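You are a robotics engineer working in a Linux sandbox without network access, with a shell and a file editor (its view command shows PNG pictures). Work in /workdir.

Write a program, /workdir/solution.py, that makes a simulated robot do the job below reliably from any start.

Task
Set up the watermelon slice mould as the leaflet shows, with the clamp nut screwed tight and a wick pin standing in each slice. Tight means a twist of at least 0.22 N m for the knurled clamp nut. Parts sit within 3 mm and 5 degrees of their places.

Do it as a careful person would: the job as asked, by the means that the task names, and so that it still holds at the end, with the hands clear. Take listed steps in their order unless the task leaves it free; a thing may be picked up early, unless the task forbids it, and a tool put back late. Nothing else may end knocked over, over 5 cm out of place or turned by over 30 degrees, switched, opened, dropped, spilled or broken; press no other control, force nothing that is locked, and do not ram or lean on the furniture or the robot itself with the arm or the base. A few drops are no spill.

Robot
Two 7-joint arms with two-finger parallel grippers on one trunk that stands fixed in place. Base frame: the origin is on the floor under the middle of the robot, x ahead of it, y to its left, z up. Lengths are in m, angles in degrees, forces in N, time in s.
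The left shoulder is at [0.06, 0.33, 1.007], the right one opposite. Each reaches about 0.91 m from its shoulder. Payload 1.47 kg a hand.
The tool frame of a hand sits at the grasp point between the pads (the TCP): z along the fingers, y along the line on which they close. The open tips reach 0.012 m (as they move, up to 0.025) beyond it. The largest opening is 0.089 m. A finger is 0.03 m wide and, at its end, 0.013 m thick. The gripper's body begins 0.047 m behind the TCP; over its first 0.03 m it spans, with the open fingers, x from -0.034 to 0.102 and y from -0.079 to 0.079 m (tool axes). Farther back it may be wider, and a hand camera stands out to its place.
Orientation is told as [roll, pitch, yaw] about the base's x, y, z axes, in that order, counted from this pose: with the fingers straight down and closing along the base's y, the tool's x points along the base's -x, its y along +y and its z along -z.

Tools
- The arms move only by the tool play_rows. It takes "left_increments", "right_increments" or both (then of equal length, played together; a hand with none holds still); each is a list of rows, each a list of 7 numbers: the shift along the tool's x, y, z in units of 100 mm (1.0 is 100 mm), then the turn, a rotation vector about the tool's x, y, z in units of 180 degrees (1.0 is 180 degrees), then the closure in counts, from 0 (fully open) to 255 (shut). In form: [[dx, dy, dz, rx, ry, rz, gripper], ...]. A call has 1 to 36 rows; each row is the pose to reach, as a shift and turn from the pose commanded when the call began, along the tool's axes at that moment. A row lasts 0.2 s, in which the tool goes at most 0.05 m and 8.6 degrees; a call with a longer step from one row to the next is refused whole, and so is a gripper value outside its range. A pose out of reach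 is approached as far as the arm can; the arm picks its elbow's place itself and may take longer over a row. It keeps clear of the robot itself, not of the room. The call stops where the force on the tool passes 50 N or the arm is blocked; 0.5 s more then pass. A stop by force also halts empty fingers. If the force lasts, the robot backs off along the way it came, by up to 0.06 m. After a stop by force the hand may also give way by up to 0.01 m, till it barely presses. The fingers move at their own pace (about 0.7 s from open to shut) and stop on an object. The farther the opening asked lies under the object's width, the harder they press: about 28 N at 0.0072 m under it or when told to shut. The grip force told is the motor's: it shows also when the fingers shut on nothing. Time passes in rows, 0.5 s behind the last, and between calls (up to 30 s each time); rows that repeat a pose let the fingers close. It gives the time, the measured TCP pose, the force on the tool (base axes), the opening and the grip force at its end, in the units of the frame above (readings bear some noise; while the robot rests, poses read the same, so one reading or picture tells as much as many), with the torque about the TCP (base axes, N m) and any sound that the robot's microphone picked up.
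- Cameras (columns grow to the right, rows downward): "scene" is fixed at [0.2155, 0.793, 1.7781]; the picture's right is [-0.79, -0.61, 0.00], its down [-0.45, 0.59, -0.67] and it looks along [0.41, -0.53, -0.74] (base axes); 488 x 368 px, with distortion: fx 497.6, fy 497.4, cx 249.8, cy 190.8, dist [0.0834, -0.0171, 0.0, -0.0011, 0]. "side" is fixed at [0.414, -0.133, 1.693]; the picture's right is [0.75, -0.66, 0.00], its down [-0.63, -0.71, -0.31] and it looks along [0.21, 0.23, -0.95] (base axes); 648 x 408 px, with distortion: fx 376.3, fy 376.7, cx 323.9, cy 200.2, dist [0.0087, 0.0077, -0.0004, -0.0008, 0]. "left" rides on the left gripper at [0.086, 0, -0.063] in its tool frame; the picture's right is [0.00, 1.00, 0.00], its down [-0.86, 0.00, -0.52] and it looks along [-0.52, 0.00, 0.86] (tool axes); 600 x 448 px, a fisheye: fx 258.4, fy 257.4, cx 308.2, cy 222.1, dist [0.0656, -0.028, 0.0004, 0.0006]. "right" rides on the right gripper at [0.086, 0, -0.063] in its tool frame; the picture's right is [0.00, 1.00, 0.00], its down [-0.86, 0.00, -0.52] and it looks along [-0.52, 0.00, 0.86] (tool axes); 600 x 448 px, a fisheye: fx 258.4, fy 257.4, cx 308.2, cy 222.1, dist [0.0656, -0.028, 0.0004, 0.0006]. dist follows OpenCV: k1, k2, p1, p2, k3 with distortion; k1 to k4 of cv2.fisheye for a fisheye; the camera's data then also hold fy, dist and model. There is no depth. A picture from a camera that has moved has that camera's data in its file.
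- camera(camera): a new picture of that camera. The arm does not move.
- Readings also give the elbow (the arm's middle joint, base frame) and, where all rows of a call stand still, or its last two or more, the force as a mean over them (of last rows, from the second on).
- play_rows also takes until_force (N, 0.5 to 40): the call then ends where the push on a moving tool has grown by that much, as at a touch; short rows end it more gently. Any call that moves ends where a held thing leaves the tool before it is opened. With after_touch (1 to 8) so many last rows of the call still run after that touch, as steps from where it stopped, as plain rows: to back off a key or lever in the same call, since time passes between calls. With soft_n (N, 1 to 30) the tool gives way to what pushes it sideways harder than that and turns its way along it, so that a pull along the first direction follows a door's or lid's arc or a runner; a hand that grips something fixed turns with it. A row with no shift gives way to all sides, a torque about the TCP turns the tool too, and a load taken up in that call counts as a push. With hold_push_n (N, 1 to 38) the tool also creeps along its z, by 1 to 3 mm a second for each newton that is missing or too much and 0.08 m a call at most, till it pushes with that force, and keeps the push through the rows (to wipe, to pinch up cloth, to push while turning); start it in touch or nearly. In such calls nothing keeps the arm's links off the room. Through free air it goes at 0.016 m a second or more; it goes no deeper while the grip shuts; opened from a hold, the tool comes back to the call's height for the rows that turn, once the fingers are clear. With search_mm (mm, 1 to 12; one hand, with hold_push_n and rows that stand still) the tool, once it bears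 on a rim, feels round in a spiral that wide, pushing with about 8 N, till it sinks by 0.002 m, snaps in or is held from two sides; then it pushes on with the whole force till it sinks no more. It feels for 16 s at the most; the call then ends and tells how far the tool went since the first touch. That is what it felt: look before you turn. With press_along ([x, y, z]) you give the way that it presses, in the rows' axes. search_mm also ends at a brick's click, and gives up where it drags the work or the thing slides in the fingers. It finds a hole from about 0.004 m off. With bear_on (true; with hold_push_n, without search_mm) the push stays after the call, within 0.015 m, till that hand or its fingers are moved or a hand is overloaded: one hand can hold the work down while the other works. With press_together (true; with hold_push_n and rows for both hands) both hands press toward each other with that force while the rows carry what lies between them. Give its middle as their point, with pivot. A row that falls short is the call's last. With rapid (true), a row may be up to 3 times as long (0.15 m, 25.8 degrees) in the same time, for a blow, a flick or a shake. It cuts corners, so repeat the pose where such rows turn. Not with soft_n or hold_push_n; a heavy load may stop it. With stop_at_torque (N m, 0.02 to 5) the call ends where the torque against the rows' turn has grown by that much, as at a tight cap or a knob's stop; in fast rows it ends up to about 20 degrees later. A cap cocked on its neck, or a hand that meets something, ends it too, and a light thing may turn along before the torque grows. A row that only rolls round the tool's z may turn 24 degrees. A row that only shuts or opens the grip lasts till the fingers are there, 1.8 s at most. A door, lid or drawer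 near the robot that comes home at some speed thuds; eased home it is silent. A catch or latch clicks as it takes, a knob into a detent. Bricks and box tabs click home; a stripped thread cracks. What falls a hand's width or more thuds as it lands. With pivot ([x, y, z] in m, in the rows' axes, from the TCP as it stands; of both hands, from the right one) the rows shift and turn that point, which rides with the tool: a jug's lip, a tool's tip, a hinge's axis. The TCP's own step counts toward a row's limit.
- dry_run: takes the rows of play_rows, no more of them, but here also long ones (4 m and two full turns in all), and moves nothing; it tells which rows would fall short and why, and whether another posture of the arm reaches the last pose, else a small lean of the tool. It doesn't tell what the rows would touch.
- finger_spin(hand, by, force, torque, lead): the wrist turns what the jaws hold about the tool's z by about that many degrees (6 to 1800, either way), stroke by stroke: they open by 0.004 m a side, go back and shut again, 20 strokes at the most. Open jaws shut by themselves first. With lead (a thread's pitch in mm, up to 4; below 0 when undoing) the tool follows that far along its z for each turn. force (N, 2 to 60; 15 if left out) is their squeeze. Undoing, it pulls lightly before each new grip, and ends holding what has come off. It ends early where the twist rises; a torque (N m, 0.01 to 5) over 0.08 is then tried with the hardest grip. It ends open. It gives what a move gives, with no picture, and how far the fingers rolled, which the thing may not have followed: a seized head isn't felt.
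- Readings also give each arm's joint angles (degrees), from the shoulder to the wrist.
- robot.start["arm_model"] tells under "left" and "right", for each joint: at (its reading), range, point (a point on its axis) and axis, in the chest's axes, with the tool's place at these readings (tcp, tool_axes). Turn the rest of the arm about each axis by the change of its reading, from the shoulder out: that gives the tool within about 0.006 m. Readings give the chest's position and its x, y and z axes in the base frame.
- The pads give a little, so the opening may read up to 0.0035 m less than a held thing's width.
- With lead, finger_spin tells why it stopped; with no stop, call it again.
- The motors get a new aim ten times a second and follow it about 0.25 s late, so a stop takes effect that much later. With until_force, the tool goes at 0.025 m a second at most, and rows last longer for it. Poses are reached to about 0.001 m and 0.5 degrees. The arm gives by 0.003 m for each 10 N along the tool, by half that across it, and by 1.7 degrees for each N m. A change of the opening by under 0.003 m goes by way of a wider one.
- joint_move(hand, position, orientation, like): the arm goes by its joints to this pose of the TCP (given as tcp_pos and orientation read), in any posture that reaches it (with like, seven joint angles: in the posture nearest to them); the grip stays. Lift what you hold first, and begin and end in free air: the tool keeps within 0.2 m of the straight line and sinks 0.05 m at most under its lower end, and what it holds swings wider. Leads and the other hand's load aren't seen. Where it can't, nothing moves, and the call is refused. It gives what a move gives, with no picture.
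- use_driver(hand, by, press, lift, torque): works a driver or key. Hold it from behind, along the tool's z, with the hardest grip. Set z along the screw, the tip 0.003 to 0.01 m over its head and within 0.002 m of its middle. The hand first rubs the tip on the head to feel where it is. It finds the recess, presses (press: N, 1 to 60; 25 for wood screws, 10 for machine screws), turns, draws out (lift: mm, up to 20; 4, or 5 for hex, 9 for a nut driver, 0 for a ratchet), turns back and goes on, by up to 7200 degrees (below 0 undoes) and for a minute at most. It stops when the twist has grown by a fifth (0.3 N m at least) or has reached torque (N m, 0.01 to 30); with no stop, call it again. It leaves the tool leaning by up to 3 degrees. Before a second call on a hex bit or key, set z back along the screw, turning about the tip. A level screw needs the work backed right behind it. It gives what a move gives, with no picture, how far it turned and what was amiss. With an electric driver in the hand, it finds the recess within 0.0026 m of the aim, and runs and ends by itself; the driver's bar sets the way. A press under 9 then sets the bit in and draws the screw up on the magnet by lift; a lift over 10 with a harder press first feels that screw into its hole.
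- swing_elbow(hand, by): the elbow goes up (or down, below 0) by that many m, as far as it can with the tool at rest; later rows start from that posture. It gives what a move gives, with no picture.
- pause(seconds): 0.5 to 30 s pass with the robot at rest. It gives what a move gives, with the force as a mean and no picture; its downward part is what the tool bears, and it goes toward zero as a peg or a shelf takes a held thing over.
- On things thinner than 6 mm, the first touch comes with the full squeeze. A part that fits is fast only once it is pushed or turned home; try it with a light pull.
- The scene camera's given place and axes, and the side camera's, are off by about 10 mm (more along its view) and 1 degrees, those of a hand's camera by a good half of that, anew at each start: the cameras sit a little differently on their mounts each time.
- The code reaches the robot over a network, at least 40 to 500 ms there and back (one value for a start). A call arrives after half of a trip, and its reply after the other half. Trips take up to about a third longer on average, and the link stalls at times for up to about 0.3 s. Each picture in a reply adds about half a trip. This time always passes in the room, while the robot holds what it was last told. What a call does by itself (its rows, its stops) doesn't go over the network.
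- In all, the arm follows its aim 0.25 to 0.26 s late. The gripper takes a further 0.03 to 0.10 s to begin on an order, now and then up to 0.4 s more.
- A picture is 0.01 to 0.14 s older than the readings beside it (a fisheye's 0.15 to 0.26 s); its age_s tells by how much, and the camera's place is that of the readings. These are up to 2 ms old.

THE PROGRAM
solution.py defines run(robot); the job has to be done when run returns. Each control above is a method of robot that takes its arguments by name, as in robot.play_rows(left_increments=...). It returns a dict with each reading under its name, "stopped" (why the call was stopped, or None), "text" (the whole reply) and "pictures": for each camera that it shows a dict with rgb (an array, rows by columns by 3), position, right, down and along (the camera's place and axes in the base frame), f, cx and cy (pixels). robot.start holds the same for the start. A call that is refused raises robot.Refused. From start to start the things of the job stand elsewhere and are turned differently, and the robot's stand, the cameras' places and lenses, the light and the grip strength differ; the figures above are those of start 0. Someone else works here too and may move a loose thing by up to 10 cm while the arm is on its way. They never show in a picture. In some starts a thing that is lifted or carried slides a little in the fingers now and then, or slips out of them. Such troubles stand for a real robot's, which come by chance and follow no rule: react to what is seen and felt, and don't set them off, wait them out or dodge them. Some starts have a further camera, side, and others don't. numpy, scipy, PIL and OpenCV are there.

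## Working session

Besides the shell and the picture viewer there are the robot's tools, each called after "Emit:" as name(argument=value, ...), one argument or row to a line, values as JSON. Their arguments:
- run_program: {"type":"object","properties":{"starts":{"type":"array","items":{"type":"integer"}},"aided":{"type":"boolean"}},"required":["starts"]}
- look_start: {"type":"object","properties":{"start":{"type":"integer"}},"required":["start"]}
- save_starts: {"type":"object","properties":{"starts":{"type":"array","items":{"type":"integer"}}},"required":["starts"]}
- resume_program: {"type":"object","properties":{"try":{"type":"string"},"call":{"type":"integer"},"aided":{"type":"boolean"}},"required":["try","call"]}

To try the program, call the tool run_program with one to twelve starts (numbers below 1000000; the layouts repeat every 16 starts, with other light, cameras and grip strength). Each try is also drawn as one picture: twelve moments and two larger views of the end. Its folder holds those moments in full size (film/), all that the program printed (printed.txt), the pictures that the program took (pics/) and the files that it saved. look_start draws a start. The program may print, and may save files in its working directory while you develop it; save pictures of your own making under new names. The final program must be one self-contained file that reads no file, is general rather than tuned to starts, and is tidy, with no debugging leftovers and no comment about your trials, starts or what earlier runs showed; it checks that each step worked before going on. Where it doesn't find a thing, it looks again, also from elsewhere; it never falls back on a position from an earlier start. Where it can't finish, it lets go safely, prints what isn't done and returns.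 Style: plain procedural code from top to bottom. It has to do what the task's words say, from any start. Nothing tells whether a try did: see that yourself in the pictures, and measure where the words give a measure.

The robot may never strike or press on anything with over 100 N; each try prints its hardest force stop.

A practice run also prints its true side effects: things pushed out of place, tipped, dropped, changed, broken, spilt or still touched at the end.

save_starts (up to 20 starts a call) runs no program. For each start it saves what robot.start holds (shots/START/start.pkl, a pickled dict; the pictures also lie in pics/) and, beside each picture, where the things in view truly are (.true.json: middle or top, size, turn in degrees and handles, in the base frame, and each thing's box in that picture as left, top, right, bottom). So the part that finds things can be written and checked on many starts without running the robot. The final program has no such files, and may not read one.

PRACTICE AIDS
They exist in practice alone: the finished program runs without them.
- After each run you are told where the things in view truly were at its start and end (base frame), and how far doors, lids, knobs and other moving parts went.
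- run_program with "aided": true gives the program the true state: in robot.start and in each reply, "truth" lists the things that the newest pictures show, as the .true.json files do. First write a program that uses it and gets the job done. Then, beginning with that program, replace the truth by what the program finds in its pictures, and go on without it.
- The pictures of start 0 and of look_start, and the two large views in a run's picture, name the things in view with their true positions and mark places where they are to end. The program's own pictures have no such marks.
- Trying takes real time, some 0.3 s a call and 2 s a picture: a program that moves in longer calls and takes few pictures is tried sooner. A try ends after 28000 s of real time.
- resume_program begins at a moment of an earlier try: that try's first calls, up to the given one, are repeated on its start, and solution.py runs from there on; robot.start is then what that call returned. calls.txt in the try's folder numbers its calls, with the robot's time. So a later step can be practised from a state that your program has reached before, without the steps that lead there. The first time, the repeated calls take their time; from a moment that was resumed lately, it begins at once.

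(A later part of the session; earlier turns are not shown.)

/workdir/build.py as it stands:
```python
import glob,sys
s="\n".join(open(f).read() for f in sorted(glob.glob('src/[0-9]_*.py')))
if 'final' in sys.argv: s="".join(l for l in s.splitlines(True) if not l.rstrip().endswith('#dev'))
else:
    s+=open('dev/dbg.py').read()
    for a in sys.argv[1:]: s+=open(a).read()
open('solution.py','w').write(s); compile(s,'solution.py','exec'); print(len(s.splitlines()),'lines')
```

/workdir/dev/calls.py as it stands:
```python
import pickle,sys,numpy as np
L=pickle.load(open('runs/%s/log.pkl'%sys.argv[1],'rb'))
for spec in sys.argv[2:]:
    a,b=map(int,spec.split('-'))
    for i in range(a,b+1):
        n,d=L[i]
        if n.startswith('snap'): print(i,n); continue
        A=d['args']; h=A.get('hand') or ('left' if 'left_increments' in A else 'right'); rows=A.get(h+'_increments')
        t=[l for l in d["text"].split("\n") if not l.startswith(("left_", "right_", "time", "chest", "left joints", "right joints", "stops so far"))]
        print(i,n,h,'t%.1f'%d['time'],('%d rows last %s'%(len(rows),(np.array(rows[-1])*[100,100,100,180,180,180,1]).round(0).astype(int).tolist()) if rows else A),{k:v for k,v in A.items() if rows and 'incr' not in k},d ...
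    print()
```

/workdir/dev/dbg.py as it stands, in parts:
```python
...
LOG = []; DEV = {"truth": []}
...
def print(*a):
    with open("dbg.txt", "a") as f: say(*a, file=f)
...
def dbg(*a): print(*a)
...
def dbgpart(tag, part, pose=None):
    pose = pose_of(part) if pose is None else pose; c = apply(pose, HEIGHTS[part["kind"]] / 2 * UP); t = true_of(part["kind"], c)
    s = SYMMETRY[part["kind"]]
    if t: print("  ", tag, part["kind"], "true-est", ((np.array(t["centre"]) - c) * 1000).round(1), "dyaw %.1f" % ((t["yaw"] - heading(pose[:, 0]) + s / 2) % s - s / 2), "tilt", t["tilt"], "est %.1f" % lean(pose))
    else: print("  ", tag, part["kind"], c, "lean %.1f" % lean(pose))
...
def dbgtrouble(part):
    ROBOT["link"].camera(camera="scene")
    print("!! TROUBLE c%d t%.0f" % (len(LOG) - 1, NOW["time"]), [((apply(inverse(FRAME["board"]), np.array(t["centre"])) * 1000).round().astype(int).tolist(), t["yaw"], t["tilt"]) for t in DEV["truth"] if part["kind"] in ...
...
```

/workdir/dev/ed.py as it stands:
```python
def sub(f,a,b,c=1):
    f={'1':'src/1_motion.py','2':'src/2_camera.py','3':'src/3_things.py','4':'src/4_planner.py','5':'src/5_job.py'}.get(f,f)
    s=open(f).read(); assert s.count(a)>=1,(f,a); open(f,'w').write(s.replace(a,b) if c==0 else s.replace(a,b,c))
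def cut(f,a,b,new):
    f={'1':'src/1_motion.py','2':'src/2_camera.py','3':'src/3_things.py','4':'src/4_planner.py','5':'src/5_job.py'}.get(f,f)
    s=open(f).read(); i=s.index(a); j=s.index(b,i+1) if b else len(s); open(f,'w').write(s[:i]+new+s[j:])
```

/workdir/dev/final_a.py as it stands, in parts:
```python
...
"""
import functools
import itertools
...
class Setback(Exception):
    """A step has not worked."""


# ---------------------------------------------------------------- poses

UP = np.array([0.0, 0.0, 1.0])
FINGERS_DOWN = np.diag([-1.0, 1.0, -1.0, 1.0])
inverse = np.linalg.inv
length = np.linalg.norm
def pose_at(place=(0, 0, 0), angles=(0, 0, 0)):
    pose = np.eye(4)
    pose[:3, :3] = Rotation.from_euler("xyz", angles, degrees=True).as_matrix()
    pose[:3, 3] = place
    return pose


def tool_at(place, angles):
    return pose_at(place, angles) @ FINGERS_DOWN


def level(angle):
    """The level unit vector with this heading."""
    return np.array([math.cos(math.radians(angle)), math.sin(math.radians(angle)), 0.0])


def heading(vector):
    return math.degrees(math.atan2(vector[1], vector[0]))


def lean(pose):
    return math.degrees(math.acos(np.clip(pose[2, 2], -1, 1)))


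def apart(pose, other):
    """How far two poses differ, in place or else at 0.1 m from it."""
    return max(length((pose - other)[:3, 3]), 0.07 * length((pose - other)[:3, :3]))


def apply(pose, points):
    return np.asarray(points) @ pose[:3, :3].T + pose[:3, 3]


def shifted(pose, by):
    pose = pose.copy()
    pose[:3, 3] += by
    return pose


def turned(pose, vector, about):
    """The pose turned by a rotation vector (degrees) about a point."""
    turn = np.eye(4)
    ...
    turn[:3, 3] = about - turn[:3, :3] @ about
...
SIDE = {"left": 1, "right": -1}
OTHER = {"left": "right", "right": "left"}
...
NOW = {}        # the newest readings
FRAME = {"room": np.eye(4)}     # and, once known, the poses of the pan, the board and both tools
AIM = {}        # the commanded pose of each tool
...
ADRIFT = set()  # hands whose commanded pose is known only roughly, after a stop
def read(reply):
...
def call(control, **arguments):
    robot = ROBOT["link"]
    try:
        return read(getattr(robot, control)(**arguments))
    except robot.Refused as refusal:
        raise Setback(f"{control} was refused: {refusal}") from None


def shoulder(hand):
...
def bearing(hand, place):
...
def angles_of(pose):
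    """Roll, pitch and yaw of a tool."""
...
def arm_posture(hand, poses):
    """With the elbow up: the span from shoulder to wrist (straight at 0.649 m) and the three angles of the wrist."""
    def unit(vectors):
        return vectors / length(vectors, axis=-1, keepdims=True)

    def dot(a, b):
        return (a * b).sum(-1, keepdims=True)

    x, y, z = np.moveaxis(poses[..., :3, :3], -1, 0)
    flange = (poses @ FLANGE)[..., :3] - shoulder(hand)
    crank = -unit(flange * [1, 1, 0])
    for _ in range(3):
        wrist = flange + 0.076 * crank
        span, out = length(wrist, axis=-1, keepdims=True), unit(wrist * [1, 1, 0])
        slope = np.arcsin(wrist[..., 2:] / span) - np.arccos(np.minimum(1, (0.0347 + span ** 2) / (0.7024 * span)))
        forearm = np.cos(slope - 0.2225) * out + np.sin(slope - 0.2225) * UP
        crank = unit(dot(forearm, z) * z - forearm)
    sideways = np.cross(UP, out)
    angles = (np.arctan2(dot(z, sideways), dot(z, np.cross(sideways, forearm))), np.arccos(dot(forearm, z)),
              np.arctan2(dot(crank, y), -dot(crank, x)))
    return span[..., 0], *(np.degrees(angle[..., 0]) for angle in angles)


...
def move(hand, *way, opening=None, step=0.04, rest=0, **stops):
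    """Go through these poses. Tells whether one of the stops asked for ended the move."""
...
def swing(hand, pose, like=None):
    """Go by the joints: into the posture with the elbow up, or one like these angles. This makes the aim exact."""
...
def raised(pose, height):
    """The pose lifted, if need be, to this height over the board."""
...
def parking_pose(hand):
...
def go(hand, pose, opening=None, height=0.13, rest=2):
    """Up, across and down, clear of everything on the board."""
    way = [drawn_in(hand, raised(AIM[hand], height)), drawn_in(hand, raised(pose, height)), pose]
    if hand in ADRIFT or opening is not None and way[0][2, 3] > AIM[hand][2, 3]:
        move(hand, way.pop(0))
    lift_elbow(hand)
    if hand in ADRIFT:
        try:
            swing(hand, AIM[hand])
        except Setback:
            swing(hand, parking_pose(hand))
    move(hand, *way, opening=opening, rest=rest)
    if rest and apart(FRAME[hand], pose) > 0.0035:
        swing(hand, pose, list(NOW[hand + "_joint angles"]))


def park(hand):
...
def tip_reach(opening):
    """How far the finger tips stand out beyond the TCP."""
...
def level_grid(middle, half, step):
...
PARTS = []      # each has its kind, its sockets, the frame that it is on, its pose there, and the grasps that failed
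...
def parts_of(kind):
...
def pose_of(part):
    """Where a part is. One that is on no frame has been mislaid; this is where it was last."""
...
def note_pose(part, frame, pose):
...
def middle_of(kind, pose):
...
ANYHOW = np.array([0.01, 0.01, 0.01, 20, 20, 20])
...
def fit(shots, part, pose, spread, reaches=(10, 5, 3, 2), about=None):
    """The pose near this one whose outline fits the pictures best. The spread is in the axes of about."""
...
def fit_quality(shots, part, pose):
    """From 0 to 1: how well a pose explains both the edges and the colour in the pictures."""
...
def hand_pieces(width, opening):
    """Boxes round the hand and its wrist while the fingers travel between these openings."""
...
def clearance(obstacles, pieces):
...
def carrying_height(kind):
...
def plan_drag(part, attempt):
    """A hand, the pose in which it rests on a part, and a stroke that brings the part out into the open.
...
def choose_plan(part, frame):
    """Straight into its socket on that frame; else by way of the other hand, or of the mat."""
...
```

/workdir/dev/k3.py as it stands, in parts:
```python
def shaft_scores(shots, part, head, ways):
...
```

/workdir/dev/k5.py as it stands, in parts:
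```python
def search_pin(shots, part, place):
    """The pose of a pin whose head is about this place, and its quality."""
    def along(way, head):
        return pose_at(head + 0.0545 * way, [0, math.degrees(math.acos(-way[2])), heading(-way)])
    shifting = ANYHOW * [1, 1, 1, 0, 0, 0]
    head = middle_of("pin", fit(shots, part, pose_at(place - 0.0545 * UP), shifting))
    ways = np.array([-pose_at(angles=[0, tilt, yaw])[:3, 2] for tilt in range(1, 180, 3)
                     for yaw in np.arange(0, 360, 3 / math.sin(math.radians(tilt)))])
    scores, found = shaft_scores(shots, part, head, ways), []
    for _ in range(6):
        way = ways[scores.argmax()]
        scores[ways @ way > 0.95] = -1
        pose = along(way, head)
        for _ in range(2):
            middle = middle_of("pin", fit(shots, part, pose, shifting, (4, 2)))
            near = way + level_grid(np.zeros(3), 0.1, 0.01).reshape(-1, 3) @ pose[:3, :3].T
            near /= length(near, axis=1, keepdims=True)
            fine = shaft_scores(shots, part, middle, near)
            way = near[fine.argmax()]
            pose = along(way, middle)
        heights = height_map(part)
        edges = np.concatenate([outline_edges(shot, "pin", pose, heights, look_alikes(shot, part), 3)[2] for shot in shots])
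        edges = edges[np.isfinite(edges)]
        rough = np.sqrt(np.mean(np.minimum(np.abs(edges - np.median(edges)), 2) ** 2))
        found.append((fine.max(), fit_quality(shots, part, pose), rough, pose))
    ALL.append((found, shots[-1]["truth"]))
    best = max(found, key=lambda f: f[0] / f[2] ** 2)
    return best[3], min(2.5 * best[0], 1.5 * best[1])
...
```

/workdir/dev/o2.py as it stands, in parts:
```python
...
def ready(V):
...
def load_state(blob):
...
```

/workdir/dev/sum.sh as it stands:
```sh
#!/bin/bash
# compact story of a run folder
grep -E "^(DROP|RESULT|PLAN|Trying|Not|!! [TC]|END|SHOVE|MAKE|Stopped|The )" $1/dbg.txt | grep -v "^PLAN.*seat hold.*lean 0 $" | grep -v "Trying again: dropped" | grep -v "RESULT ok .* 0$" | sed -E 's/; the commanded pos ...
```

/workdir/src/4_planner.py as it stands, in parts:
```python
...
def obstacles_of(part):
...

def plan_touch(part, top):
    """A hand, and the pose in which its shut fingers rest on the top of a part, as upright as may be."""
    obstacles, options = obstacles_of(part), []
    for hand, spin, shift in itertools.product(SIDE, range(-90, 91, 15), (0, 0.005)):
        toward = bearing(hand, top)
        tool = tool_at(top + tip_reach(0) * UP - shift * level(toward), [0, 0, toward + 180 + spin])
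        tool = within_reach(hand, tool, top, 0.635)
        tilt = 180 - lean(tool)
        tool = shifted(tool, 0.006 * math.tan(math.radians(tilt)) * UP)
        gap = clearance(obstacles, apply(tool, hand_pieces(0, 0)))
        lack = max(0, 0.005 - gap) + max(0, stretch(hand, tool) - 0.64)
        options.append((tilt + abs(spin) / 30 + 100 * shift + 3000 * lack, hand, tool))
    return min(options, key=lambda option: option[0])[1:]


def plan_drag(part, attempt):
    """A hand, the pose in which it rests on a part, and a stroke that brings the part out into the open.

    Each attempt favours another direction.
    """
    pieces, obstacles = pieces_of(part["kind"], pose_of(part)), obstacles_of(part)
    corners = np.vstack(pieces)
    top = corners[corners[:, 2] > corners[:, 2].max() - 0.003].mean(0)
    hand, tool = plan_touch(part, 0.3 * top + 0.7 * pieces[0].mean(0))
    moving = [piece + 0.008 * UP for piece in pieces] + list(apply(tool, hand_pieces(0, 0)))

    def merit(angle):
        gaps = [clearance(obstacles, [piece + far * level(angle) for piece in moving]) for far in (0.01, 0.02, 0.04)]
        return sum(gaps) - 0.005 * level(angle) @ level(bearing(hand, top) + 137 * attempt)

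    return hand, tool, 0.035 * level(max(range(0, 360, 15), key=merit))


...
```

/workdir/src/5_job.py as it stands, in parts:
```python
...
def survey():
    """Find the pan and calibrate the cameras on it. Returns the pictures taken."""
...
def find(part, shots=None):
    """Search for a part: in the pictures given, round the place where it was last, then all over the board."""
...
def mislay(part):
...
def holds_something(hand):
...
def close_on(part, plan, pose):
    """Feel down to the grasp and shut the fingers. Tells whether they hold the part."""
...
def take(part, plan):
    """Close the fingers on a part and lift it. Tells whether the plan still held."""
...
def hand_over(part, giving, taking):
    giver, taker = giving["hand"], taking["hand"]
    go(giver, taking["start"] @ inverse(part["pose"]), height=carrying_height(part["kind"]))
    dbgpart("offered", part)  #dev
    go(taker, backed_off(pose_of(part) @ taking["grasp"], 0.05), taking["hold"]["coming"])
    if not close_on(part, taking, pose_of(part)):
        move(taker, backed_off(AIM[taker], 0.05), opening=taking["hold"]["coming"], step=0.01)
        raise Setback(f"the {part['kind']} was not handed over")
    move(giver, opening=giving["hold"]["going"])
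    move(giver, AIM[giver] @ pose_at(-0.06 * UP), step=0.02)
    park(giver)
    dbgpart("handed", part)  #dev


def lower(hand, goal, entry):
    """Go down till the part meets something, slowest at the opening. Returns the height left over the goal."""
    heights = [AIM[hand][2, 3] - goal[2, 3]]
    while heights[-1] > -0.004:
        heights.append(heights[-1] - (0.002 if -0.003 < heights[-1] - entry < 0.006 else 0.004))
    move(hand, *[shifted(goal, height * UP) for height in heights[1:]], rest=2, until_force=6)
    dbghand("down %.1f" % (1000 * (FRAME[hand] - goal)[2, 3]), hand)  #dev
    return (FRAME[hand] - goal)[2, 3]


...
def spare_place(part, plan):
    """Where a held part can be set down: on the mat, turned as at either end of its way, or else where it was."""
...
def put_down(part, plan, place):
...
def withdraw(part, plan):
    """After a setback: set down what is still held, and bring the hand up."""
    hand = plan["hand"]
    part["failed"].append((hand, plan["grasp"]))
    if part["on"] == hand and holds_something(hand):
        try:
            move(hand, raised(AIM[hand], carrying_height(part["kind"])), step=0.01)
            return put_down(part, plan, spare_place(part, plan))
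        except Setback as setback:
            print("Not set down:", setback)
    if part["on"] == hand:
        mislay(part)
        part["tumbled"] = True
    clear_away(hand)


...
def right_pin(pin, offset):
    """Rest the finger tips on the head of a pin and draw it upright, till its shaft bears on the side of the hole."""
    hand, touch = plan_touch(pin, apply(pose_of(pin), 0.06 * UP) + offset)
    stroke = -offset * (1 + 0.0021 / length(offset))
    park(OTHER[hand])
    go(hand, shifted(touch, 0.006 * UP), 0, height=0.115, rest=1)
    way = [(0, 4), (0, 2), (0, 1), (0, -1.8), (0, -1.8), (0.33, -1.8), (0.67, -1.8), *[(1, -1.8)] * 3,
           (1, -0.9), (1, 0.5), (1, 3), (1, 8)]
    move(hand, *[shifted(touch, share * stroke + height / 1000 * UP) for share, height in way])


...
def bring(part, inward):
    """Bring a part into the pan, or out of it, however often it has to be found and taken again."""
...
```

```bash
cd /workdir; cat > /tmp/e4.py <<'EOF'
exec(open('dev/ed.py').read())
cut('3','def search_pin(',None,'''def search_pin(shots, part, place):
    """The pose of a pin whose head is about this place, and its quality. The likeliest shafts are tried in turn."""
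    def head_of(pose):
        return middle_of("pin", fit(shots, part, pose, ANYHOW * [1, 1, 1, 0, 0, 0]))

    def pointing(way, head):
        return pose_at(head + 0.0545 * way, [0, math.degrees(math.acos(-way[2])), heading(-way)])

    ways = np.array([-pose_at(angles=[0, tilt, yaw])[:3, 2] for tilt in range(1, 180, 3)
                     for yaw in np.arange(0, 360, 3 / math.sin(math.radians(tilt)))])
    rough, options = head_of(pose_at(place - 0.0545 * UP)), []
    scores = shaft_scores(shots, part, rough, ways)
    for _ in range(6):
        pose = pointing(ways[scores.argmax()], rough)
        scores[ways @ pose[:3, 2] < -0.95] = -1
        for _ in range(2):
            head, near = head_of(pose), level_grid(-UP, 0.1, 0.01).reshape(-1, 3) @ pose[:3, :3].T
            near /= length(near, axis=1, keepdims=True)
            fine = shaft_scores(shots, part, head, near)
            pose = pointing(near[fine.argmax()], head)
        options.append((fine.max(), fit_quality(shots, part, pose), pose))
    shaft, outline, pose = max(options, key=lambda option: option[0] * option[1] ** 2)
    dbg("  pin", shaft, outline)  #dev
    return pose, min(2.5 * shaft, 1.5 * outline)
''')
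sub('4','''def plan_touch(part, top):
    """A hand, and the pose in which its shut fingers rest on the top of a part, as upright as may be."""
    obstacles, options = obstacles_of(part), []
    for hand, spin, shift in itertools.product(SIDE, range(-90, 91, 15), (0, 0.005)):
        toward = bearing(hand, top)
        tool = tool_at(top + tip_reach(0) * UP - shift * level(toward), [0, 0, toward + 180 + spin])
''','''def plan_touch(part, top, shifts):
    """A hand, and the pose in which its shut fingers rest on the top of a part, as upright as may be.

    They may be off the middle by one of the shifts, each a length and a heading from the way to the shoulder.
    """
    obstacles, options = obstacles_of(part), []
    for hand, spin, (shift, aside) in itertools.product(SIDE, range(-90, 91, 15), [(0, 0), *shifts]):
        home = bearing(hand, top) + 180
        tool = tool_at(top + tip_reach(0) * UP + shift * level(home + aside), [0, 0, home + spin])
''')
sub('4','''    hand, tool = plan_touch(part, 0.3 * top + 0.7 * pieces[0].mean(0))
''','''    touch = np.r_[(0.3 * top + 0.7 * pieces[0].mean(0))[:2], top[2]] if part["kind"] == "pin" else 0.3 * top + 0.7 * pieces[0].mean(0)
    hand, tool = plan_touch(part, touch, [(0.011, aside) for aside in range(0, 360, 30)])
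''')
sub('5','''apply(pose_of(pin), 0.06 * UP) + offset)
''','''apply(pose_of(pin), 0.06 * UP) + offset, [(0.005, 0)])
''')
sub('5','''    park(OTHER[hand])
    go(hand, shifted(touch, 0.006 * UP), 0, height=0.115, rest=1)
''','''    park(OTHER[hand])
    if apart(FRAME[hand], AIM[hand]) > 0.0018:
        ADRIFT.add(hand)
    go(hand, shifted(touch, 0.006 * UP), 0, height=0.115, rest=1)
''')
cut('5','    if not close_on(part, taking, pose_of(part)):','def lower(','''    taken = close_on(part, taking, pose_of(part))
    free, opening = (giver, giving["hold"]["going"]) if taken else (taker, taking["hold"]["coming"])
    move(free, opening=opening)
    move(free, AIM[free] @ pose_at(-0.06 * UP), step=0.02)
    park(free)
    dbgpart("handed", part)  #dev
    if not taken:
        raise Setback(f"the {part['kind']} was not handed over")


''')
sub('1','''    """A step has not worked."""
''','''    """A step has not worked."""


class Refusal(Setback):
    """The robot has declined a move, so nothing has moved."""
''')
sub('1','raise Setback(f"{control} was refused','raise Refusal(f"{control} was refused')
sub('1','''        except Setback:
            swing(hand, parking_pose(hand))
''','''        except Refusal:
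            swing(hand, shifted(parking_pose(hand), [0.12, -0.15 * SIDE[hand], 0]))
''')
sub('1','''        swing(hand, pose, list(NOW[hand + "_joint angles"]))
''','''        with contextlib.suppress(Refusal):
            swing(hand, pose, list(NOW[hand + "_joint angles"]))
''')
sub('1','import functools','import contextlib\nimport functools')
EOF
python3 /tmp/e4.py; grep -n "def plan_drag" -A22 src/4_planner.py
```

```text
157:def plan_drag(part, attempt):
158-    """A hand, the pose in which it rests on a part, and a stroke that brings the part out into the open.
159-
160-    Each attempt favours another direction.
161-    """
162-    pieces, obstacles = pieces_of(part["kind"], pose_of(part)), obstacles_of(part)
163-    corners = np.vstack(pieces)
164-    top = corners[corners[:, 2] > corners[:, 2].max() - 0.003].mean(0)
165-    touch = np.r_[(0.3 * top + 0.7 * pieces[0].mean(0))[:2], top[2]] if part["kind"] == "pin" else 0.3 * top + 0.7 * pieces[0].mean(0)
166-    hand, tool = plan_touch(part, touch, [(0.011, aside) for aside in range(0, 360, 30)])
167-    moving = [piece + 0.008 * UP for piece in pieces] + list(apply(tool, hand_pieces(0, 0)))
168-
169-    def merit(angle):
170-        gaps = [clearance(obstacles, [piece + far * level(angle) for piece in moving]) for far in (0.01, 0.02, 0.04)]
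171-        return sum(gaps) - 0.005 * level(angle) @ level(bearing(hand, top) + 137 * attempt)
172-
173-    return hand, tool, 0.035 * level(max(range(0, 360, 15), key=merit))
174-
175-
176-def resting_places(part, poses):
177-    """The part, turned as in these poses, on each other spot of the mat that is free."""
178-    kind, obstacles, places = part["kind"], obstacles_of(part), []
179-    for (x, y), pose in itertools.product(FREE_SPOTS, poses):
```

```bash
cd /workdir; cat > /tmp/e5.py <<'EOF'
exec(open('dev/ed.py').read())
cut('4','    touch = np.r_[(0.3','    moving = [','''    shifts = [(0.011, aside) for aside in range(0, 360, 30)]
    hand, tool = plan_touch(part, 0.3 * top + 0.7 * pieces[0].mean(0), shifts)
''')
EOF
python3 /tmp/e5.py; cat > dev/k7.py <<'EOF'
exec(open('dev/o2.py').read())
def dbg(*a): pass
C=[c for c in pickle.load(open('v/pins.pkl','rb')) if c['run']=='037_start628']
for c in (C[2],C[4],C[7]):
    V=[dict(s,rgb=s['rgb'].astype(np.float32)) for s in c['shots']]; load_state(V[-1]['state']); ready(V)
    part=[p for p in PARTS if p['kind']=='pin' and p['on'] is None][0]
    t0=time.time(); pose,q=search_pin(V,part,c['place']); note_pose(part,'room',pose); t1=time.time()
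    for att in (0,1):
        hand,tool,stroke=plan_drag(part,att)
        P=inverse(FRAME['pan'])
        print(lean(pose),q,apply(P,middle_of('pin',pose)),hand,apply(P,apply(tool,0.025*UP)),angles_of(tool).round(),stroke,clearance(obstacles_of(part),apply(tool,hand_pieces(0,0))),t1-t0,time.time()-t1)
EOF
python3 dev/k7.py; timeout 500 python3 dev/k2.py
```

```text
89.1457628381751 0.9006925681968789 [ 0.0577 -0.0208  0.0211] left [ 0.0476 -0.0168  0.0226] [  0.   0. 157.] [-0.0091  0.0338  0.    ] 0.0024889112 4.833330154418945 1.3852102756500244
89.1457628381751 0.9006925681968789 [ 0.0577 -0.0208  0.0211] left [ 0.0476 -0.0168  0.0226] [  0.   0. 157.] [-0.0303 -0.0175  0.    ] 0.0024889112 4.833330154418945 2.739961862564087
88.57301005301875 0.587647232828261 [ 0.0577 -0.0205  0.022 ] left [ 0.0476 -0.0164  0.0235] [  0.   0. 157.] [-0.0175  0.0303  0.    ] 0.002553761 5.172797203063965 1.4585299491882324
88.57301005301875 0.587647232828261 [ 0.0577 -0.0205  0.022 ] left [ 0.0476 -0.0164  0.0235] [  0.   0. 157.] [-0.0303 -0.0175  0.    ] 0.002553761 5.172797203063965 2.9191901683807373
88.57301005301875 0.6414344642735735 [ 0.0579 -0.0205  0.0218] left [ 0.0478 -0.0164  0.0233] [  0.   0. 157.] [-0.0175  0.0303  0.    ] 0.0023471117 5.737226963043213 1.4113023281097412
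88.57301005301875 0.6414344642735735 [ 0.0579 -0.0205  0.0218] left [ 0.0478 -0.0164  0.0233] [  0.   0. 157.] [-0.0303 -0.0175  0.    ] 0.0023471117 5.737226963043213 2.7849059104919434

033_start620 32/0.7  5/0.6  2/1.1  3/1.0  3/1.1  2/1.1  2/0.8  3/0.9 43/0.4 30/0.5 49/0.3 
033_start623  2/1.2  2/1.2  2/1.3 
033_start624  2/1.0 
033_start626  1/1.2 
037_start620  2/0.7  3/0.7 40/0.6  2/0.6  4/1.1  2/1.2 
037_start628 14/0.8  2/0.7  2/0.9  1/0.6  2/0.6  2/0.5  2/0.6  2/0.6  2/0.5  2/0.6  2/0.7  2/0.7  2/0.7  2/0.6  1/0.4  1/0.8 42/0.6  1/0.5  2/0.5 
037_start629  1/1.1 
037_start631  4/0.8 39/0.8  4/0.8  2/1.0  1/1.1 
037_start632  2/0.8 29/0.9  3/0.6 29/0.9  3/1.2  3/1.1  3/0.7  1/1.2 
037_start633  1/1.1  1/1.3 
bad 10 time 383.7921872138977
```

```bash
cd /workdir; grep -l RESUME dev/* 2>/dev/null; cat dev/mkres.py 2>/dev/null; sed -n '1,3p;626,631p' runs/037_start628/calls.txt | cut -c1-150
```

```text
dev/dbg.py
dev/mkres.py
dev/res.py
import sys,pickle,base64
L=pickle.load(open(f'runs/{sys.argv[1]}/log.pkl','rb')); n=int(sys.argv[2])
open('dev/res.py','w').write('RESUME=%r\n'%base64.b64encode(L[n+1][1]['state']).decode())
1 2.4 s play_rows
2 6.1 s joint_move
3 9.4 s joint_move
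626 1498.6 s camera
627 1503.1 s play_rows
628 1503.2 s camera
629 1534.0 s play_rows
630 1538.4 s play_rows
631 1540.1 s play_rows
```

```bash
cd /workdir; python3 dev/mkres.py 037_start628 628; cat > dev/x9.py <<'EOF'

def resumed():
    drag0=globals()['drag']
    def drag(part,attempt):
        drag0(part,attempt); dbgtrouble(part)
    globals()['drag']=drag
    bring(PARTS[12],True); print("RESULT",PARTS[12]["on"])
EOF
python3 build.py dev/res.py dev/x9.py
```

```text
1839 lines
```

Emit:
resume_program(
  try="037_start628",
  call=628,
  aided=true,
)

```text
start 628: the program ran to its end; ended at 1524 s after 1 calls; force stops 0; side effects: none; picture: runs/038_start628/film.png
truly, at the start (base frame, m): grooved mould core middle [0.722, 0.264, 0.755], turned -125.0 degrees; mould divider middle [0.655, 0.385, 0.763], turned 0.0 degrees; mould divider middle [0.655, 0.349, 0.763], turned 0.0 degrees; mould divider middle [0.655, 0.313, 0.763], turned 0.0 degrees; mould divider middle [0.655, 0.277, 0.763], turned 0.0 degrees; mould divider middle [0.655, 0.241, 0.763], turned 0.0 degrees; mould divider middle [0.655, 0.205, 0.763], turned 0.0 degrees; wick pin middle [0.584, -0.081, 0.769], turned 0.0 degrees; wick pin middle [0.586, -0.136, 0.769], turned 0.0 degrees; wick pin middle [0.585, -0.189, 0.769], turned 0.0 degrees; wick pin middle [0.645, -0.079, 0.769], turned 0.0 degrees; wick pin middle [0.645, -0.134, 0.769], turned 0.0 degrees; wick pin middle [0.644, -0.19, 0.769], turned 0.0 degrees; knurled clamp nut middle [0.836, 0.206, 0.758], turned -82.0 degrees; slice mould pan middle [0.635, 0.08, 0.768], turned -90.0 degrees; mould board middle [0.685, 0.08, 0.743], turned -90.0 degrees
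truly, at the end (base frame, m): grooved mould core middle [0.752, 0.283, 0.786], turned -120.0 degrees; mould divider middle [0.655, 0.386, 0.763], turned 0.0 degrees; mould divider middle [0.655, 0.349, 0.763], turned -1.0 degrees; mould divider middle [0.655, 0.313, 0.763], turned 0.0 degrees; mould divider middle [0.654, 0.278, 0.763], turned 0.0 degrees; mould divider middle [0.655, 0.241, 0.763], turned 0.0 degrees; mould divider middle [0.654, 0.206, 0.763], turned 0.0 degrees; wick pin middle [0.586, -0.081, 0.769], turned 0.0 degrees; wick pin middle [0.586, -0.136, 0.769], turned 0.0 degrees; wick pin middle [0.586, -0.189, 0.769], turned 0.0 degrees; wick pin middle [0.644, -0.079, 0.769], turned -9.0 degrees; wick pin middle [0.646, -0.134, 0.769], turned 0.0 degrees; wick pin middle [0.712, 0.251, 0.786], turned -167.0 degrees; knurled clamp nut middle [0.836, 0.206, 0.758], turned -82.0 degrees; slice mould pan middle [0.751, 0.283, 0.784], turned -59.0 degrees; mould board middle [0.685, 0.08, 0.743], turned -90.0 degrees
```

```bash
cd /workdir; cat > dev/x10.py <<'EOF'

# ---- pins dropped by the wall of the empty pan
def set_up():
    shots = survey()
    for part in parts_of("core") + parts_of("nut"): find(part, shots)
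    s=LOG[0][1]; rng=np.random.default_rng(int(abs(s["left_elbow"][0]*1e4+s["right_elbow"][1]*1e5+s["left_tcp_pos"][2]*1e6)))
    drag0=globals()['drag']
    def drag(part,attempt):
        drag0(part,attempt); dbgtrouble(part)
        if len(LOG)>420: raise Setback("too long")
    globals()['drag']=drag
    for part in parts_of("pin")[:2]:
        plan=choose_plan(part,"pan"); hand=plan["hand"]; take(part,plan)
        a=rng.uniform(0,360); spot=apply(FRAME["pan"],0.06*level(a)+0.02*UP)
        end=shifted(plan["end"],spot-plan["end"][:3,3]); end=turned(end,12*level(a+rng.choice([-25,25,155,205])),spot)
        go(hand,end@inverse(part["pose"]),height=carrying_height("pin")); move(hand,opening=0.03); move(hand,raised(AIM[hand],0.13)); print("DROP",round(a))
        mislay(part); dbgtrouble(part)
        bring(part,True); print("RESULT",part["on"],len(LOG))
EOF
python3 build.py dev/x10.py
```

```text
1849 lines
```

Emit:
run_program(
  starts=[720,723,726],
  aided=true,
)

```text
start 720: the program ran to its end; ended at 1127 s after 352 calls; force stops 0; side effects: none; picture: runs/039_start720/film.png
truly, at the start (base frame, m): grooved mould core middle [0.609, 0.356, 0.755], turned 53.0 degrees; mould divider middle [0.705, 0.385, 0.763], turned 0.0 degrees; mould divider middle [0.705, 0.349, 0.763], turned 0.0 degrees; mould divider middle [0.705, 0.313, 0.763], turned 0.0 degrees; mould divider middle [0.705, 0.277, 0.763], turned 0.0 degrees; mould divider middle [0.705, 0.241, 0.763], turned 0.0 degrees; mould divider middle [0.705, 0.205, 0.763], turned 0.0 degrees; wick pin middle [0.634, -0.081, 0.769], turned 0.0 degrees; wick pin middle [0.636, -0.136, 0.769], turned 0.0 degrees; wick pin middle [0.635, -0.189, 0.769], turned 0.0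 degrees; wick pin middle [0.695, -0.079, 0.769], turned 0.0 degrees; wick pin middle [0.695, -0.134, 0.769], turned 0.0 degrees; wick pin middle [0.694, -0.19, 0.769], turned 0.0 degrees; knurled clamp nut middle [0.842, -0.103, 0.758], turned 138.0 degrees; slice mould pan middle [0.685, 0.08, 0.768], turned -90.0 degrees
truly, at the end (base frame, m): grooved mould core middle [0.609, 0.356, 0.755], turned 53.0 degrees; mould divider middle [0.705, 0.385, 0.763], turned 0.0 degrees; mould divider middle [0.705, 0.349, 0.763], turned 0.0 degrees; mould divider middle [0.705, 0.313, 0.763], turned 0.0 degrees; mould divider middle [0.705, 0.277, 0.763], turned 0.0 degrees; mould divider middle [0.705, 0.241, 0.763], turned 0.0 degrees; mould divider middle [0.705, 0.205, 0.763], turned 0.0 degrees; wick pin middle [0.636, -0.08, 0.769], turned -77.0 degrees; wick pin middle [0.636, -0.136, 0.769], turned 0.0 degrees; wick pin middle [0.636, -0.189, 0.769], turned 0.0 degrees; wick pin middle [0.696, -0.08, 0.769], turned -30.0 degrees; wick pin middle [0.695, -0.134, 0.769], turned 0.0 degrees; wick pin middle [0.694, -0.19, 0.769], turned 0.0 degrees; knurled clamp nut middle [0.842, -0.103, 0.758], turned 138.0 degrees

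start 723: the program ran to its end; ended at 1089 s after 346 calls; force stops 0; side effects: none; picture: runs/039_start723/film.png
truly, at the start (base frame, m): grooved mould core middle [0.551, 0.327, 0.755], turned 95.0 degrees; mould divider middle [0.655, 0.385, 0.763], turned 0.0 degrees; mould divider middle [0.655, 0.349, 0.763], turned 0.0 degrees; mould divider middle [0.655, 0.313, 0.763], turned 0.0 degrees; mould divider middle [0.655, 0.277, 0.763], turned 0.0 degrees; mould divider middle [0.655, 0.241, 0.763], turned 0.0 degrees; mould divider middle [0.655, 0.205, 0.763], turned 0.0 degrees; wick pin middle [0.584, -0.081, 0.769], turned 0.0 degrees; wick pin middle [0.586, -0.136, 0.769], turned 0.0 degrees; wick pin middle [0.585, -0.189, 0.769], turned 0.0 degrees; wick pin middle [0.645, -0.079, 0.769], turned 0.0 degrees; wick pin middle [0.645, -0.134, 0.769], turned 0.0 degrees; wick pin middle [0.644, -0.19, 0.769], turned 0.0 degrees; knurled clamp nut middle [0.808, 0.281, 0.758], turned -6.0 degrees; slice mould pan middle [0.635, 0.08, 0.768], turned -90.0 degrees; mould board middle [0.685, 0.08, 0.743], turned -90.0 degrees
truly, at the end (base frame, m): grooved mould core middle [0.551, 0.327, 0.755], turned 95.0 degrees; mould divider middle [0.655, 0.385, 0.763], turned 0.0 degrees; mould divider middle [0.655, 0.349, 0.763], turned 0.0 degrees; mould divider middle [0.655, 0.313, 0.763], turned 0.0 degrees; mould divider middle [0.655, 0.277, 0.763], turned 0.0 degrees; mould divider middle [0.655, 0.241, 0.763], turned 0.0 degrees; mould divider middle [0.655, 0.205, 0.763], turned 0.0 degrees; wick pin middle [0.586, -0.08, 0.769], turned -106.0 degrees; wick pin middle [0.586, -0.136, 0.769], turned 0.0 degrees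; wick pin middle [0.586, -0.189, 0.769], turned 0.0 degrees; wick pin middle [0.646, -0.081, 0.769], turned 42.0 degrees; wick pin middle [0.646, -0.134, 0.769], turned 0.0 degrees; wick pin middle [0.644, -0.191, 0.769], turned 0.0 degrees; knurled clamp nut middle [0.808, 0.281, 0.758], turned -6.0 degrees

start 726: the program ran to its end; ended at 340 s after 133 calls; force stops 0; side effects: none; picture: runs/039_start726/film.png
truly, at the start (base frame, m): grooved mould core middle [0.799, 0.214, 0.755], turned 121.0 degrees; mould divider middle [0.655, 0.335, 0.763], turned 0.0 degrees; mould divider middle [0.655, 0.299, 0.763], turned 0.0 degrees; mould divider middle [0.655, 0.263, 0.763], turned 0.0 degrees; mould divider middle [0.655, 0.227, 0.763], turned 0.0 degrees; mould divider middle [0.655, 0.191, 0.763], turned 0.0 degrees; mould divider middle [0.655, 0.155, 0.763], turned 0.0 degrees; wick pin middle [0.584, -0.131, 0.769], turned 0.0 degrees; wick pin middle [0.586, -0.186, 0.769], turned 0.0 degrees; wick pin middle [0.585, -0.239, 0.769], turned 0.0 degrees; wick pin middle [0.645, -0.129, 0.769], turned 0.0 degrees; wick pin middle [0.645, -0.184, 0.769], turned 0.0 degrees; wick pin middle [0.644, -0.24, 0.769], turned 0.0 degrees; knurled clamp nut middle [0.733, 0.254, 0.758], turned -106.0 degrees
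truly, at the end (base frame, m): grooved mould core middle [0.799, 0.214, 0.755], turned 121.0 degrees; mould divider middle [0.655, 0.335, 0.763], turned 0.0 degrees; mould divider middle [0.655, 0.299, 0.763], turned 0.0 degrees; mould divider middle [0.655, 0.263, 0.763], turned 0.0 degrees; mould divider middle [0.655, 0.227, 0.763], turned 0.0 degrees; mould divider middle [0.655, 0.191, 0.763], turned 0.0 degrees; mould divider middle [0.655, 0.155, 0.763], turned 0.0 degrees; wick pin middle [0.585, -0.129, 0.769], turned 130.0 degrees; wick pin middle [0.586, -0.186, 0.769], turned 0.0 degrees; wick pin middle [0.585, -0.239, 0.769], turned 0.0 degrees; wick pin middle [0.646, -0.13, 0.769], turned 152.0 degrees; wick pin middle [0.645, -0.184, 0.769], turned 0.0 degrees; wick pin middle [0.644, -0.24, 0.769], turned 0.0 degrees; knurled clamp nut middle [0.733, 0.254, 0.758], turned -106.0 degrees
```

```bash
cd /workdir; for s in 720 723 726; do echo "== $s"; dev/sum.sh runs/039_start$s 140 | grep -v "MAKE ROOM" ; done
```

```text
== 720
DROP 97
!! TROUBLE c40 t120 [([54, -7, 21], 173.0, 90)]
PLAN pin 8 c54 t158 NONE [[0.004, -0.994, 0.114, 0.735], [0.035, 0.114, 0.993, 0.041], [-0.999, -0.0, 0.035, 0.758]]
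SHOVE left [0. 0. -169.] [-0.0303 0.0175 0. ]
!! TROUBLE c61 t202 [([41, 2, 21], 170.0, 90)]
PLAN pin 8 c74 t238 NONE [[0.022, -0.983, 0.184, 0.72], [0.117, 0.185, 0.976, 0.051], [-0.993, 0.0, 0.119, 0.754]]
SHOVE left [0. 0. 161.] [-0. -0.035 0. ]
!! TROUBLE c81 t282 [([41, -4, 21], 170.0, 90)]
PLAN pin 8 c94 t317 NONE [[0.02, -0.983, 0.184, 0.72], [0.108, 0.185, 0.977, 0.045], [-0.994, 0.0, 0.109, 0.754]]
SHOVE left [0. 0. 161.] [-0. -0.035 0. ]
!! TROUBLE c101 t362 [([41, -17, 21], 168.0, 90)]
PLAN pin 8 c114 t397 NONE [[0.021, -0.977, 0.213, 0.719], [0.097, 0.214, 0.972, 0.033], [-0.995, -0.0, 0.099, 0.755]]
SHOVE left [0. 0. 160.] [-0.0091 -0.0338 0. ]
!! TROUBLE c122 t442 [([39, -22, 21], 168.0, 90)]
PLAN pin 8 c135 t477 NONE [[0.029, -0.973, 0.23, 0.717], [0.123, 0.232, 0.965, 0.028], [-0.992, 0.0, 0.127, 0.754]]
SHOVE left [0. 1. 160.] [-0.0175 -0.0303 0. ]
!! TROUBLE c142 t521 [([39, -23, 21], 168.0, 90)]
PLAN pin 8 c155 t556 NONE [[0.025, -0.973, 0.231, 0.716], [0.104, 0.232, 0.967, 0.027], [-0.994, 0.0, 0.107, 0.754]]
SHOVE left [-0. 1. 159.] [-0.0247 -0.0247 0. ]
!! TROUBLE c162 t602 [([31, -33, 21], 167.0, 90)]
PLAN pin 8 c175 t636 left rack hold [0. 0. 55.] [0. 43. 76.] [0. -40. -0.] [-10. 21.] [0.708 0.017 0.754] lean 83 
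Trying again: the pin does not go in
!! TROUBLE c199 t693 [([0, -161, 45], 47.0, 27)]
Not set down: the left hand fell short
PLAN pin 8 c221 t749 left over hold [0. 0. 23.] [-0. -1. -134.] - [0. 24.] [0.721 0.133 0.755] lean 84 
RESULT board 249
DROP 96
!! TROUBLE c261 t842 [([46, -14, 21], -178.0, 90)]
PLAN pin 9 c274 t877 NONE [[-0.003, -1.0, -0.025, 0.731], [0.129, -0.026, 0.991, 0.035], [-0.992, -0.0, 0.129, 0.753]]
SHOVE left [-0. 1. 160.] [-0.0175 -0.0303 0. ]
!! TROUBLE c281 t921 [([40, -24, 21], 179.0, 90)]
PLAN pin 9 c294 t956 left mat hold [0. 0. 55.] [0. 32. 88.] [-0. 40. 135.] [-10. 23.] [0.724 0.025 0.753] lean 82 [0.838, 0.137, 0.745]), 90
PLAN pin 9 c322 t1049 left over hold [0. 0. 23.] [-0. 20. 135.] - [-7. 24.] [0.842 0.137 0.746] lean 90 
RESULT board 349
The mould is set up.
END t1127
== 723
DROP 320
!! TROUBLE c41 t113 [([-44, -31, 21], 45.0, 90)]
PLAN pin 8 c55 t148 NONE [[0.048, 0.699, 0.713, 0.569], [-0.047, 0.715, -0.698, 0.071], [-0.998, -0.0, 0.067, 0.757]]
SHOVE right [0. 0. -146.] [-0.0175 0.0303 0. ]
!! TROUBLE c62 t193 [([-45, -28, 21], 45.0, 90)]
PLAN pin 8 c78 t231 NONE [[0.063, 0.692, 0.719, 0.567], [-0.06, 0.722, -0.689, 0.073], [-0.996, 0.0, 0.087, 0.755]]
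SHOVE right [0. 0. -146.] [0.035 0. 0. ]
!! TROUBLE c85 t276 [([-35, -30, 21], -143.0, 90)]
PLAN pin 8 c101 t314 NONE [[0.027, 0.807, 0.59, 0.582], [-0.036, 0.59, -0.806, 0.075], [-0.999, 0.0, 0.045, 0.756]]
SHOVE right [0. 0. -147.] [-0.0175 0.0303 0. ]
!! TROUBLE c109 t359 [([-36, -26, 19], -126.0, 85)]
PLAN pin 8 c124 t396 NONE [[0.075, 0.809, 0.583, 0.581], [-0.103, 0.588, -0.802, 0.079], [-0.992, -0.0, 0.127, 0.753]]
SHOVE right [0. 0. -147.] [-0.0247 0.0247 0. ]
!! TROUBLE c132 t442 [([-34, -26, 19], -126.0, 85)]
PLAN pin 8 c147 t478 NONE [[0.074, 0.815, 0.575, 0.583], [-0.103, 0.58, -0.808, 0.079], [-0.992, 0.0, 0.127, 0.753]]
SHOVE right [0. 0. -147.] [-0.0175 0.0303 0. ]
!! TROUBLE c155 t524 [([-35, -26, 19], -128.0, 85)]
PLAN pin 8 c171 t562 NONE [[0.079, 0.815, 0.574, 0.582], [-0.111, 0.58, -0.807, 0.079], [-0.991, 0.0, 0.137, 0.753]]
SHOVE right [0. 0. -147.] [-0.0247 0.0247 0. ]
!! TROUBLE c178 t606 [([-34, -26, 19], -128.0, 85)]
PLAN pin 8 c194 t644 NONE [[0.071, 0.827, 0.557, 0.583], [-0.105, 0.561, -0.821, 0.079], [-0.992, 0.0, 0.127, 0.753]]
SHOVE right [0. 0. -147.] [-0.0175 0.0303 0. ]
!! TROUBLE c201 t689 [([-35, -26, 19], -127.0, 85)]
PLAN pin 8 c218 t728 NONE [[0.066, 0.827, 0.558, 0.583], [-0.097, 0.561, -0.822, 0.08], [-0.993, 0.0, 0.117, 0.753]]
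SHOVE right [0. 0. -147.] [-0.0175 0.0303 0. ]
!! TROUBLE c225 t774 [([-43, -11, 21], -146.0, 90)]
PLAN pin 8 c240 t811 right mat hold [0. 0. 23.] [-0. 2. -56.] [-0. 5. -135.] [7. 24.] [0.575 0.095 0.757] lean 87 [0.598, -0.006, 0.745]), 9
PLAN pin 8 c267 t900 right over hold [0. 0. 23.] [-0. -0. -135.] - [0. 24.] [0.6 -0.007 0.745] lean 90 
RESULT board 292
DROP 177
!! TROUBLE c302 t982 [([-11, 55, 38], -39.0, 129)]
PLAN pin 9 c318 t1019 left over hold [0. 0. 6.] [-0. 54. -105.] - [-10. 22.] [0.63 0.158 0.796] lean 129 
RESULT board 344
The mould is set up.
END t1089
== 726
DROP 315
!! TROUBLE c41 t112 [([26, -13, 21], -168.0, 90)]
PLAN pin 8 c57 t151 right over hold [0. 0. 23.] [-0. -3. 102.] - [0. 24.] [0.667 -0.014 0.756] lean 87 
RESULT board 83
DROP 262
!! TROUBLE c94 t239 [([-15, -56, 53], -36.0, 90)]
PLAN pin 9 c108 t273 right rack hold [0. 0. 55.] [-21. 44. -141.] [0. -45. -60.] [0. 19.] [0.638 -0.001 0.793] lean 91 
RESULT board 131
The mould is set up.
END t340
```

```bash
cd /workdir; W=300 python3 dev/calls.py 039_start720 183-186 198-207 | cut -c1-520
```

```text
183 play_rows left t661.2 4 rows last [-5, 0, 6, 0, 0, 0, 200] {'until_force': 6} [0.7226, 0.0751, 0.7827] [0.0, 43.3, 73.5] [-0.9, 76.0, 27.2, 38.9, 17.0, 74.7, -104.2] F [-0.9, -0.2, 2.3] w 0.0188 
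184 play_rows left t662.4 1 rows last [0, 0, 0, 0, 0, 0, 255] {} [0.7229, 0.0756, 0.7826] [0.0, 43.4, 73.5] [-1.0, 76.1, 27.3, 38.8, 17.0, 74.8, -104.3] F [-0.8, 0.1, 1.5] w 0.0116 
185 play_rows left t663.8 3 rows last [14, 0, -15, 0, 0, 0, 255] {} [0.7237, 0.0753, 0.8027] [0.0, 43.3, 73.5] [-1.0, 74.5, 27.4, 38.6, 17.0, 76.2, -103.1] F [0.2, 0.2, -0.1] w 0.0116 
186 play_rows left t669.8 26 rows last [149, 2, 80, -2, -71, 79, 255] {} [0.6746, -0.0787, 0.8503] [0.1, -39.7, 0.0] [38.9, 43.7, -2.7, 84.7, -50.5, 27.7, -101.8] F [0.5, -0.6, 0.0] w 0.0116 

198 play_rows left t692.9 12 rows last [19, 0, 23, 0, 0, 0, 255] {'until_force': 6} [0.6737, -0.0808, 0.8133] [-0.1, -39.8, 0.0] [39.5, 47.7, -4.1, 83.9, -54.0, 24.9, -97.1] F [1.1, -0.3, 0.3] w 0.0116 stopped in row 9 (left hand): the force on the tool changed by as much as was asked; the commanded pose now lies on the row's line, as far along as the tool got
199 snap camera
200 play_rows left t696.2 10 rows last [-59, 0, -71, 0, 0, 0, 255] {} [0.6715, -0.0813, 0.9048] [-0.1, -39.9, -0.1] [36.8, 38.5, 1.2, 84.8, -48.3, 32.4, -106.4] F [-0.4, 0.0, 0.2] w 0.0116 
201 play_rows left t698.8 16 rows last [89, 403, 27, 58, 0, 69, 255] {} [0.6406, 0.1461, 0.905] [0.0, -39.8, -50.8] [-59.9, 74.0, 86.9, 115.3, -79.6, 40.8, -175.4] F [0.5, 0.3, -0.5] w 0.0116 left hand out of reach, approached as far as the arm can: row 8 (row 8: joint 7 at its end (1 is at the shoulder); short by 0.03 m and 6.0 degrees)
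202 play_rows left t700.0 1 rows last [0, 0, 0, 0, 0, 0, 204] {} [0.6406, 0.146, 0.905] [0.0, -39.8, -50.8] [-59.9, 74.0, 86.9, 115.3, -79.6, 40.7, -175.4] F [0.7, 0.2, -0.2] w 0.0178 
203 play_rows left t701.0 1 rows last [0, 0, 0, 0, 0, 0, 204] {} [0.6406, 0.146, 0.905] [0.0, -39.8, -50.8] [-59.9, 74.0, 86.9, 115.3, -79.6, 40.7, -175.4] F [-0.8, -0.3, 0.6] w 0.0178 
204 play_rows left t701.9 1 rows last [0, 0, 0, 0, 0, 0, 204] {} [0.6406, 0.146, 0.905] [0.0, -39.8, -50.8] [-59.9, 74.0, 86.9, 115.3, -79.6, 40.7, -175.4] F [0.1, 0.3, -0.7] w 0.0178 
205 swing_elbow left t703.0 {'hand': 'left', 'by': 0.2} {} [0.6406, 0.146, 0.905] [0.0, -39.8, -50.8] [-59.9, 74.0, 86.9, 115.3, -79.6, 40.7, -175.4] F [0.4, 0.4, -0.4] w 0.0178 left hand out of reach, approached as far as the arm can: row 1
206 joint_move left t709.2 {'hand': 'left', 'position': [0.6406, 0.1461, 0.905], 'orientation': [0.0, -39.8, -50.79999999999999], 'like': [17.57514525465579, 35, 0, 85, 63.14773752566691, 25.35734278653214, 89.50839038523935]} {} [0.6409, 0.146, 0.9053] [-0.1, -39.8, -51.0] [34.9, 17.9, -22.7, 116.1, 69.1, 31.0, 87.5] F [0.6, 0.1, -0.1] w 0.0178 
207 play_rows left t714.8 23 rows last [-25, -23, -5, 83, 3, 146, 204] {} [0.6321, 0.1172, 0.9261] [-0.1, -19.5, 141.1] [28.0, 55.1, -14.0, 40.1, 4.6, 104.0, -20.4] F [-0.1, 0.5, 0.4] w 0.0178 
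```

```bash
cd /workdir; cat > /tmp/e6.py <<'EOF'
exec(open('dev/ed.py').read())
cut('5','''    if part["on"] == hand and holds_something(hand):
        try:''','''    if part["on"] == hand:
        mislay''','''    for _ in range(3):
        if part["on"] != hand or not holds_something(hand):
            break
        try:
            move(hand, raised(AIM[hand], carrying_height(part["kind"])), step=0.01)
            return put_down(part, plan, spare_place(part, plan))
        except Setback as setback:
            print("Not set down:", setback)
''')
EOF
python3 /tmp/e6.py; python3 build.py; cat > dev/res.sh <<'EOF'
#!/bin/bash
# one line a start, and the story where something happened
for r in runs/$1_start*; do
 echo "== ${r#runs/} $(grep -E '^END' $r/dbg.txt) $(grep -o 'tightened with .*' $r/dbg.txt | cut -c16-19 | tr '\n' ' ') offs $(grep -c OFFS $r/dbg.txt): $(grep OFFS $r/dbg.txt | tail -1 | cut -d'|' -f2) blocked $(grep -c '!! blocked' $r/dbg.txt) core $(grep 'seated core' $r/dbg.txt | tail -1 | grep -o 'tilt [0-9]*')"
 dev/sum.sh $r ${2:-140} | grep -vE "^(END|The (nut|mould))" | head -${3:-14}
done
EOF
chmod +x dev/res.sh
```

```text
1833 lines
```

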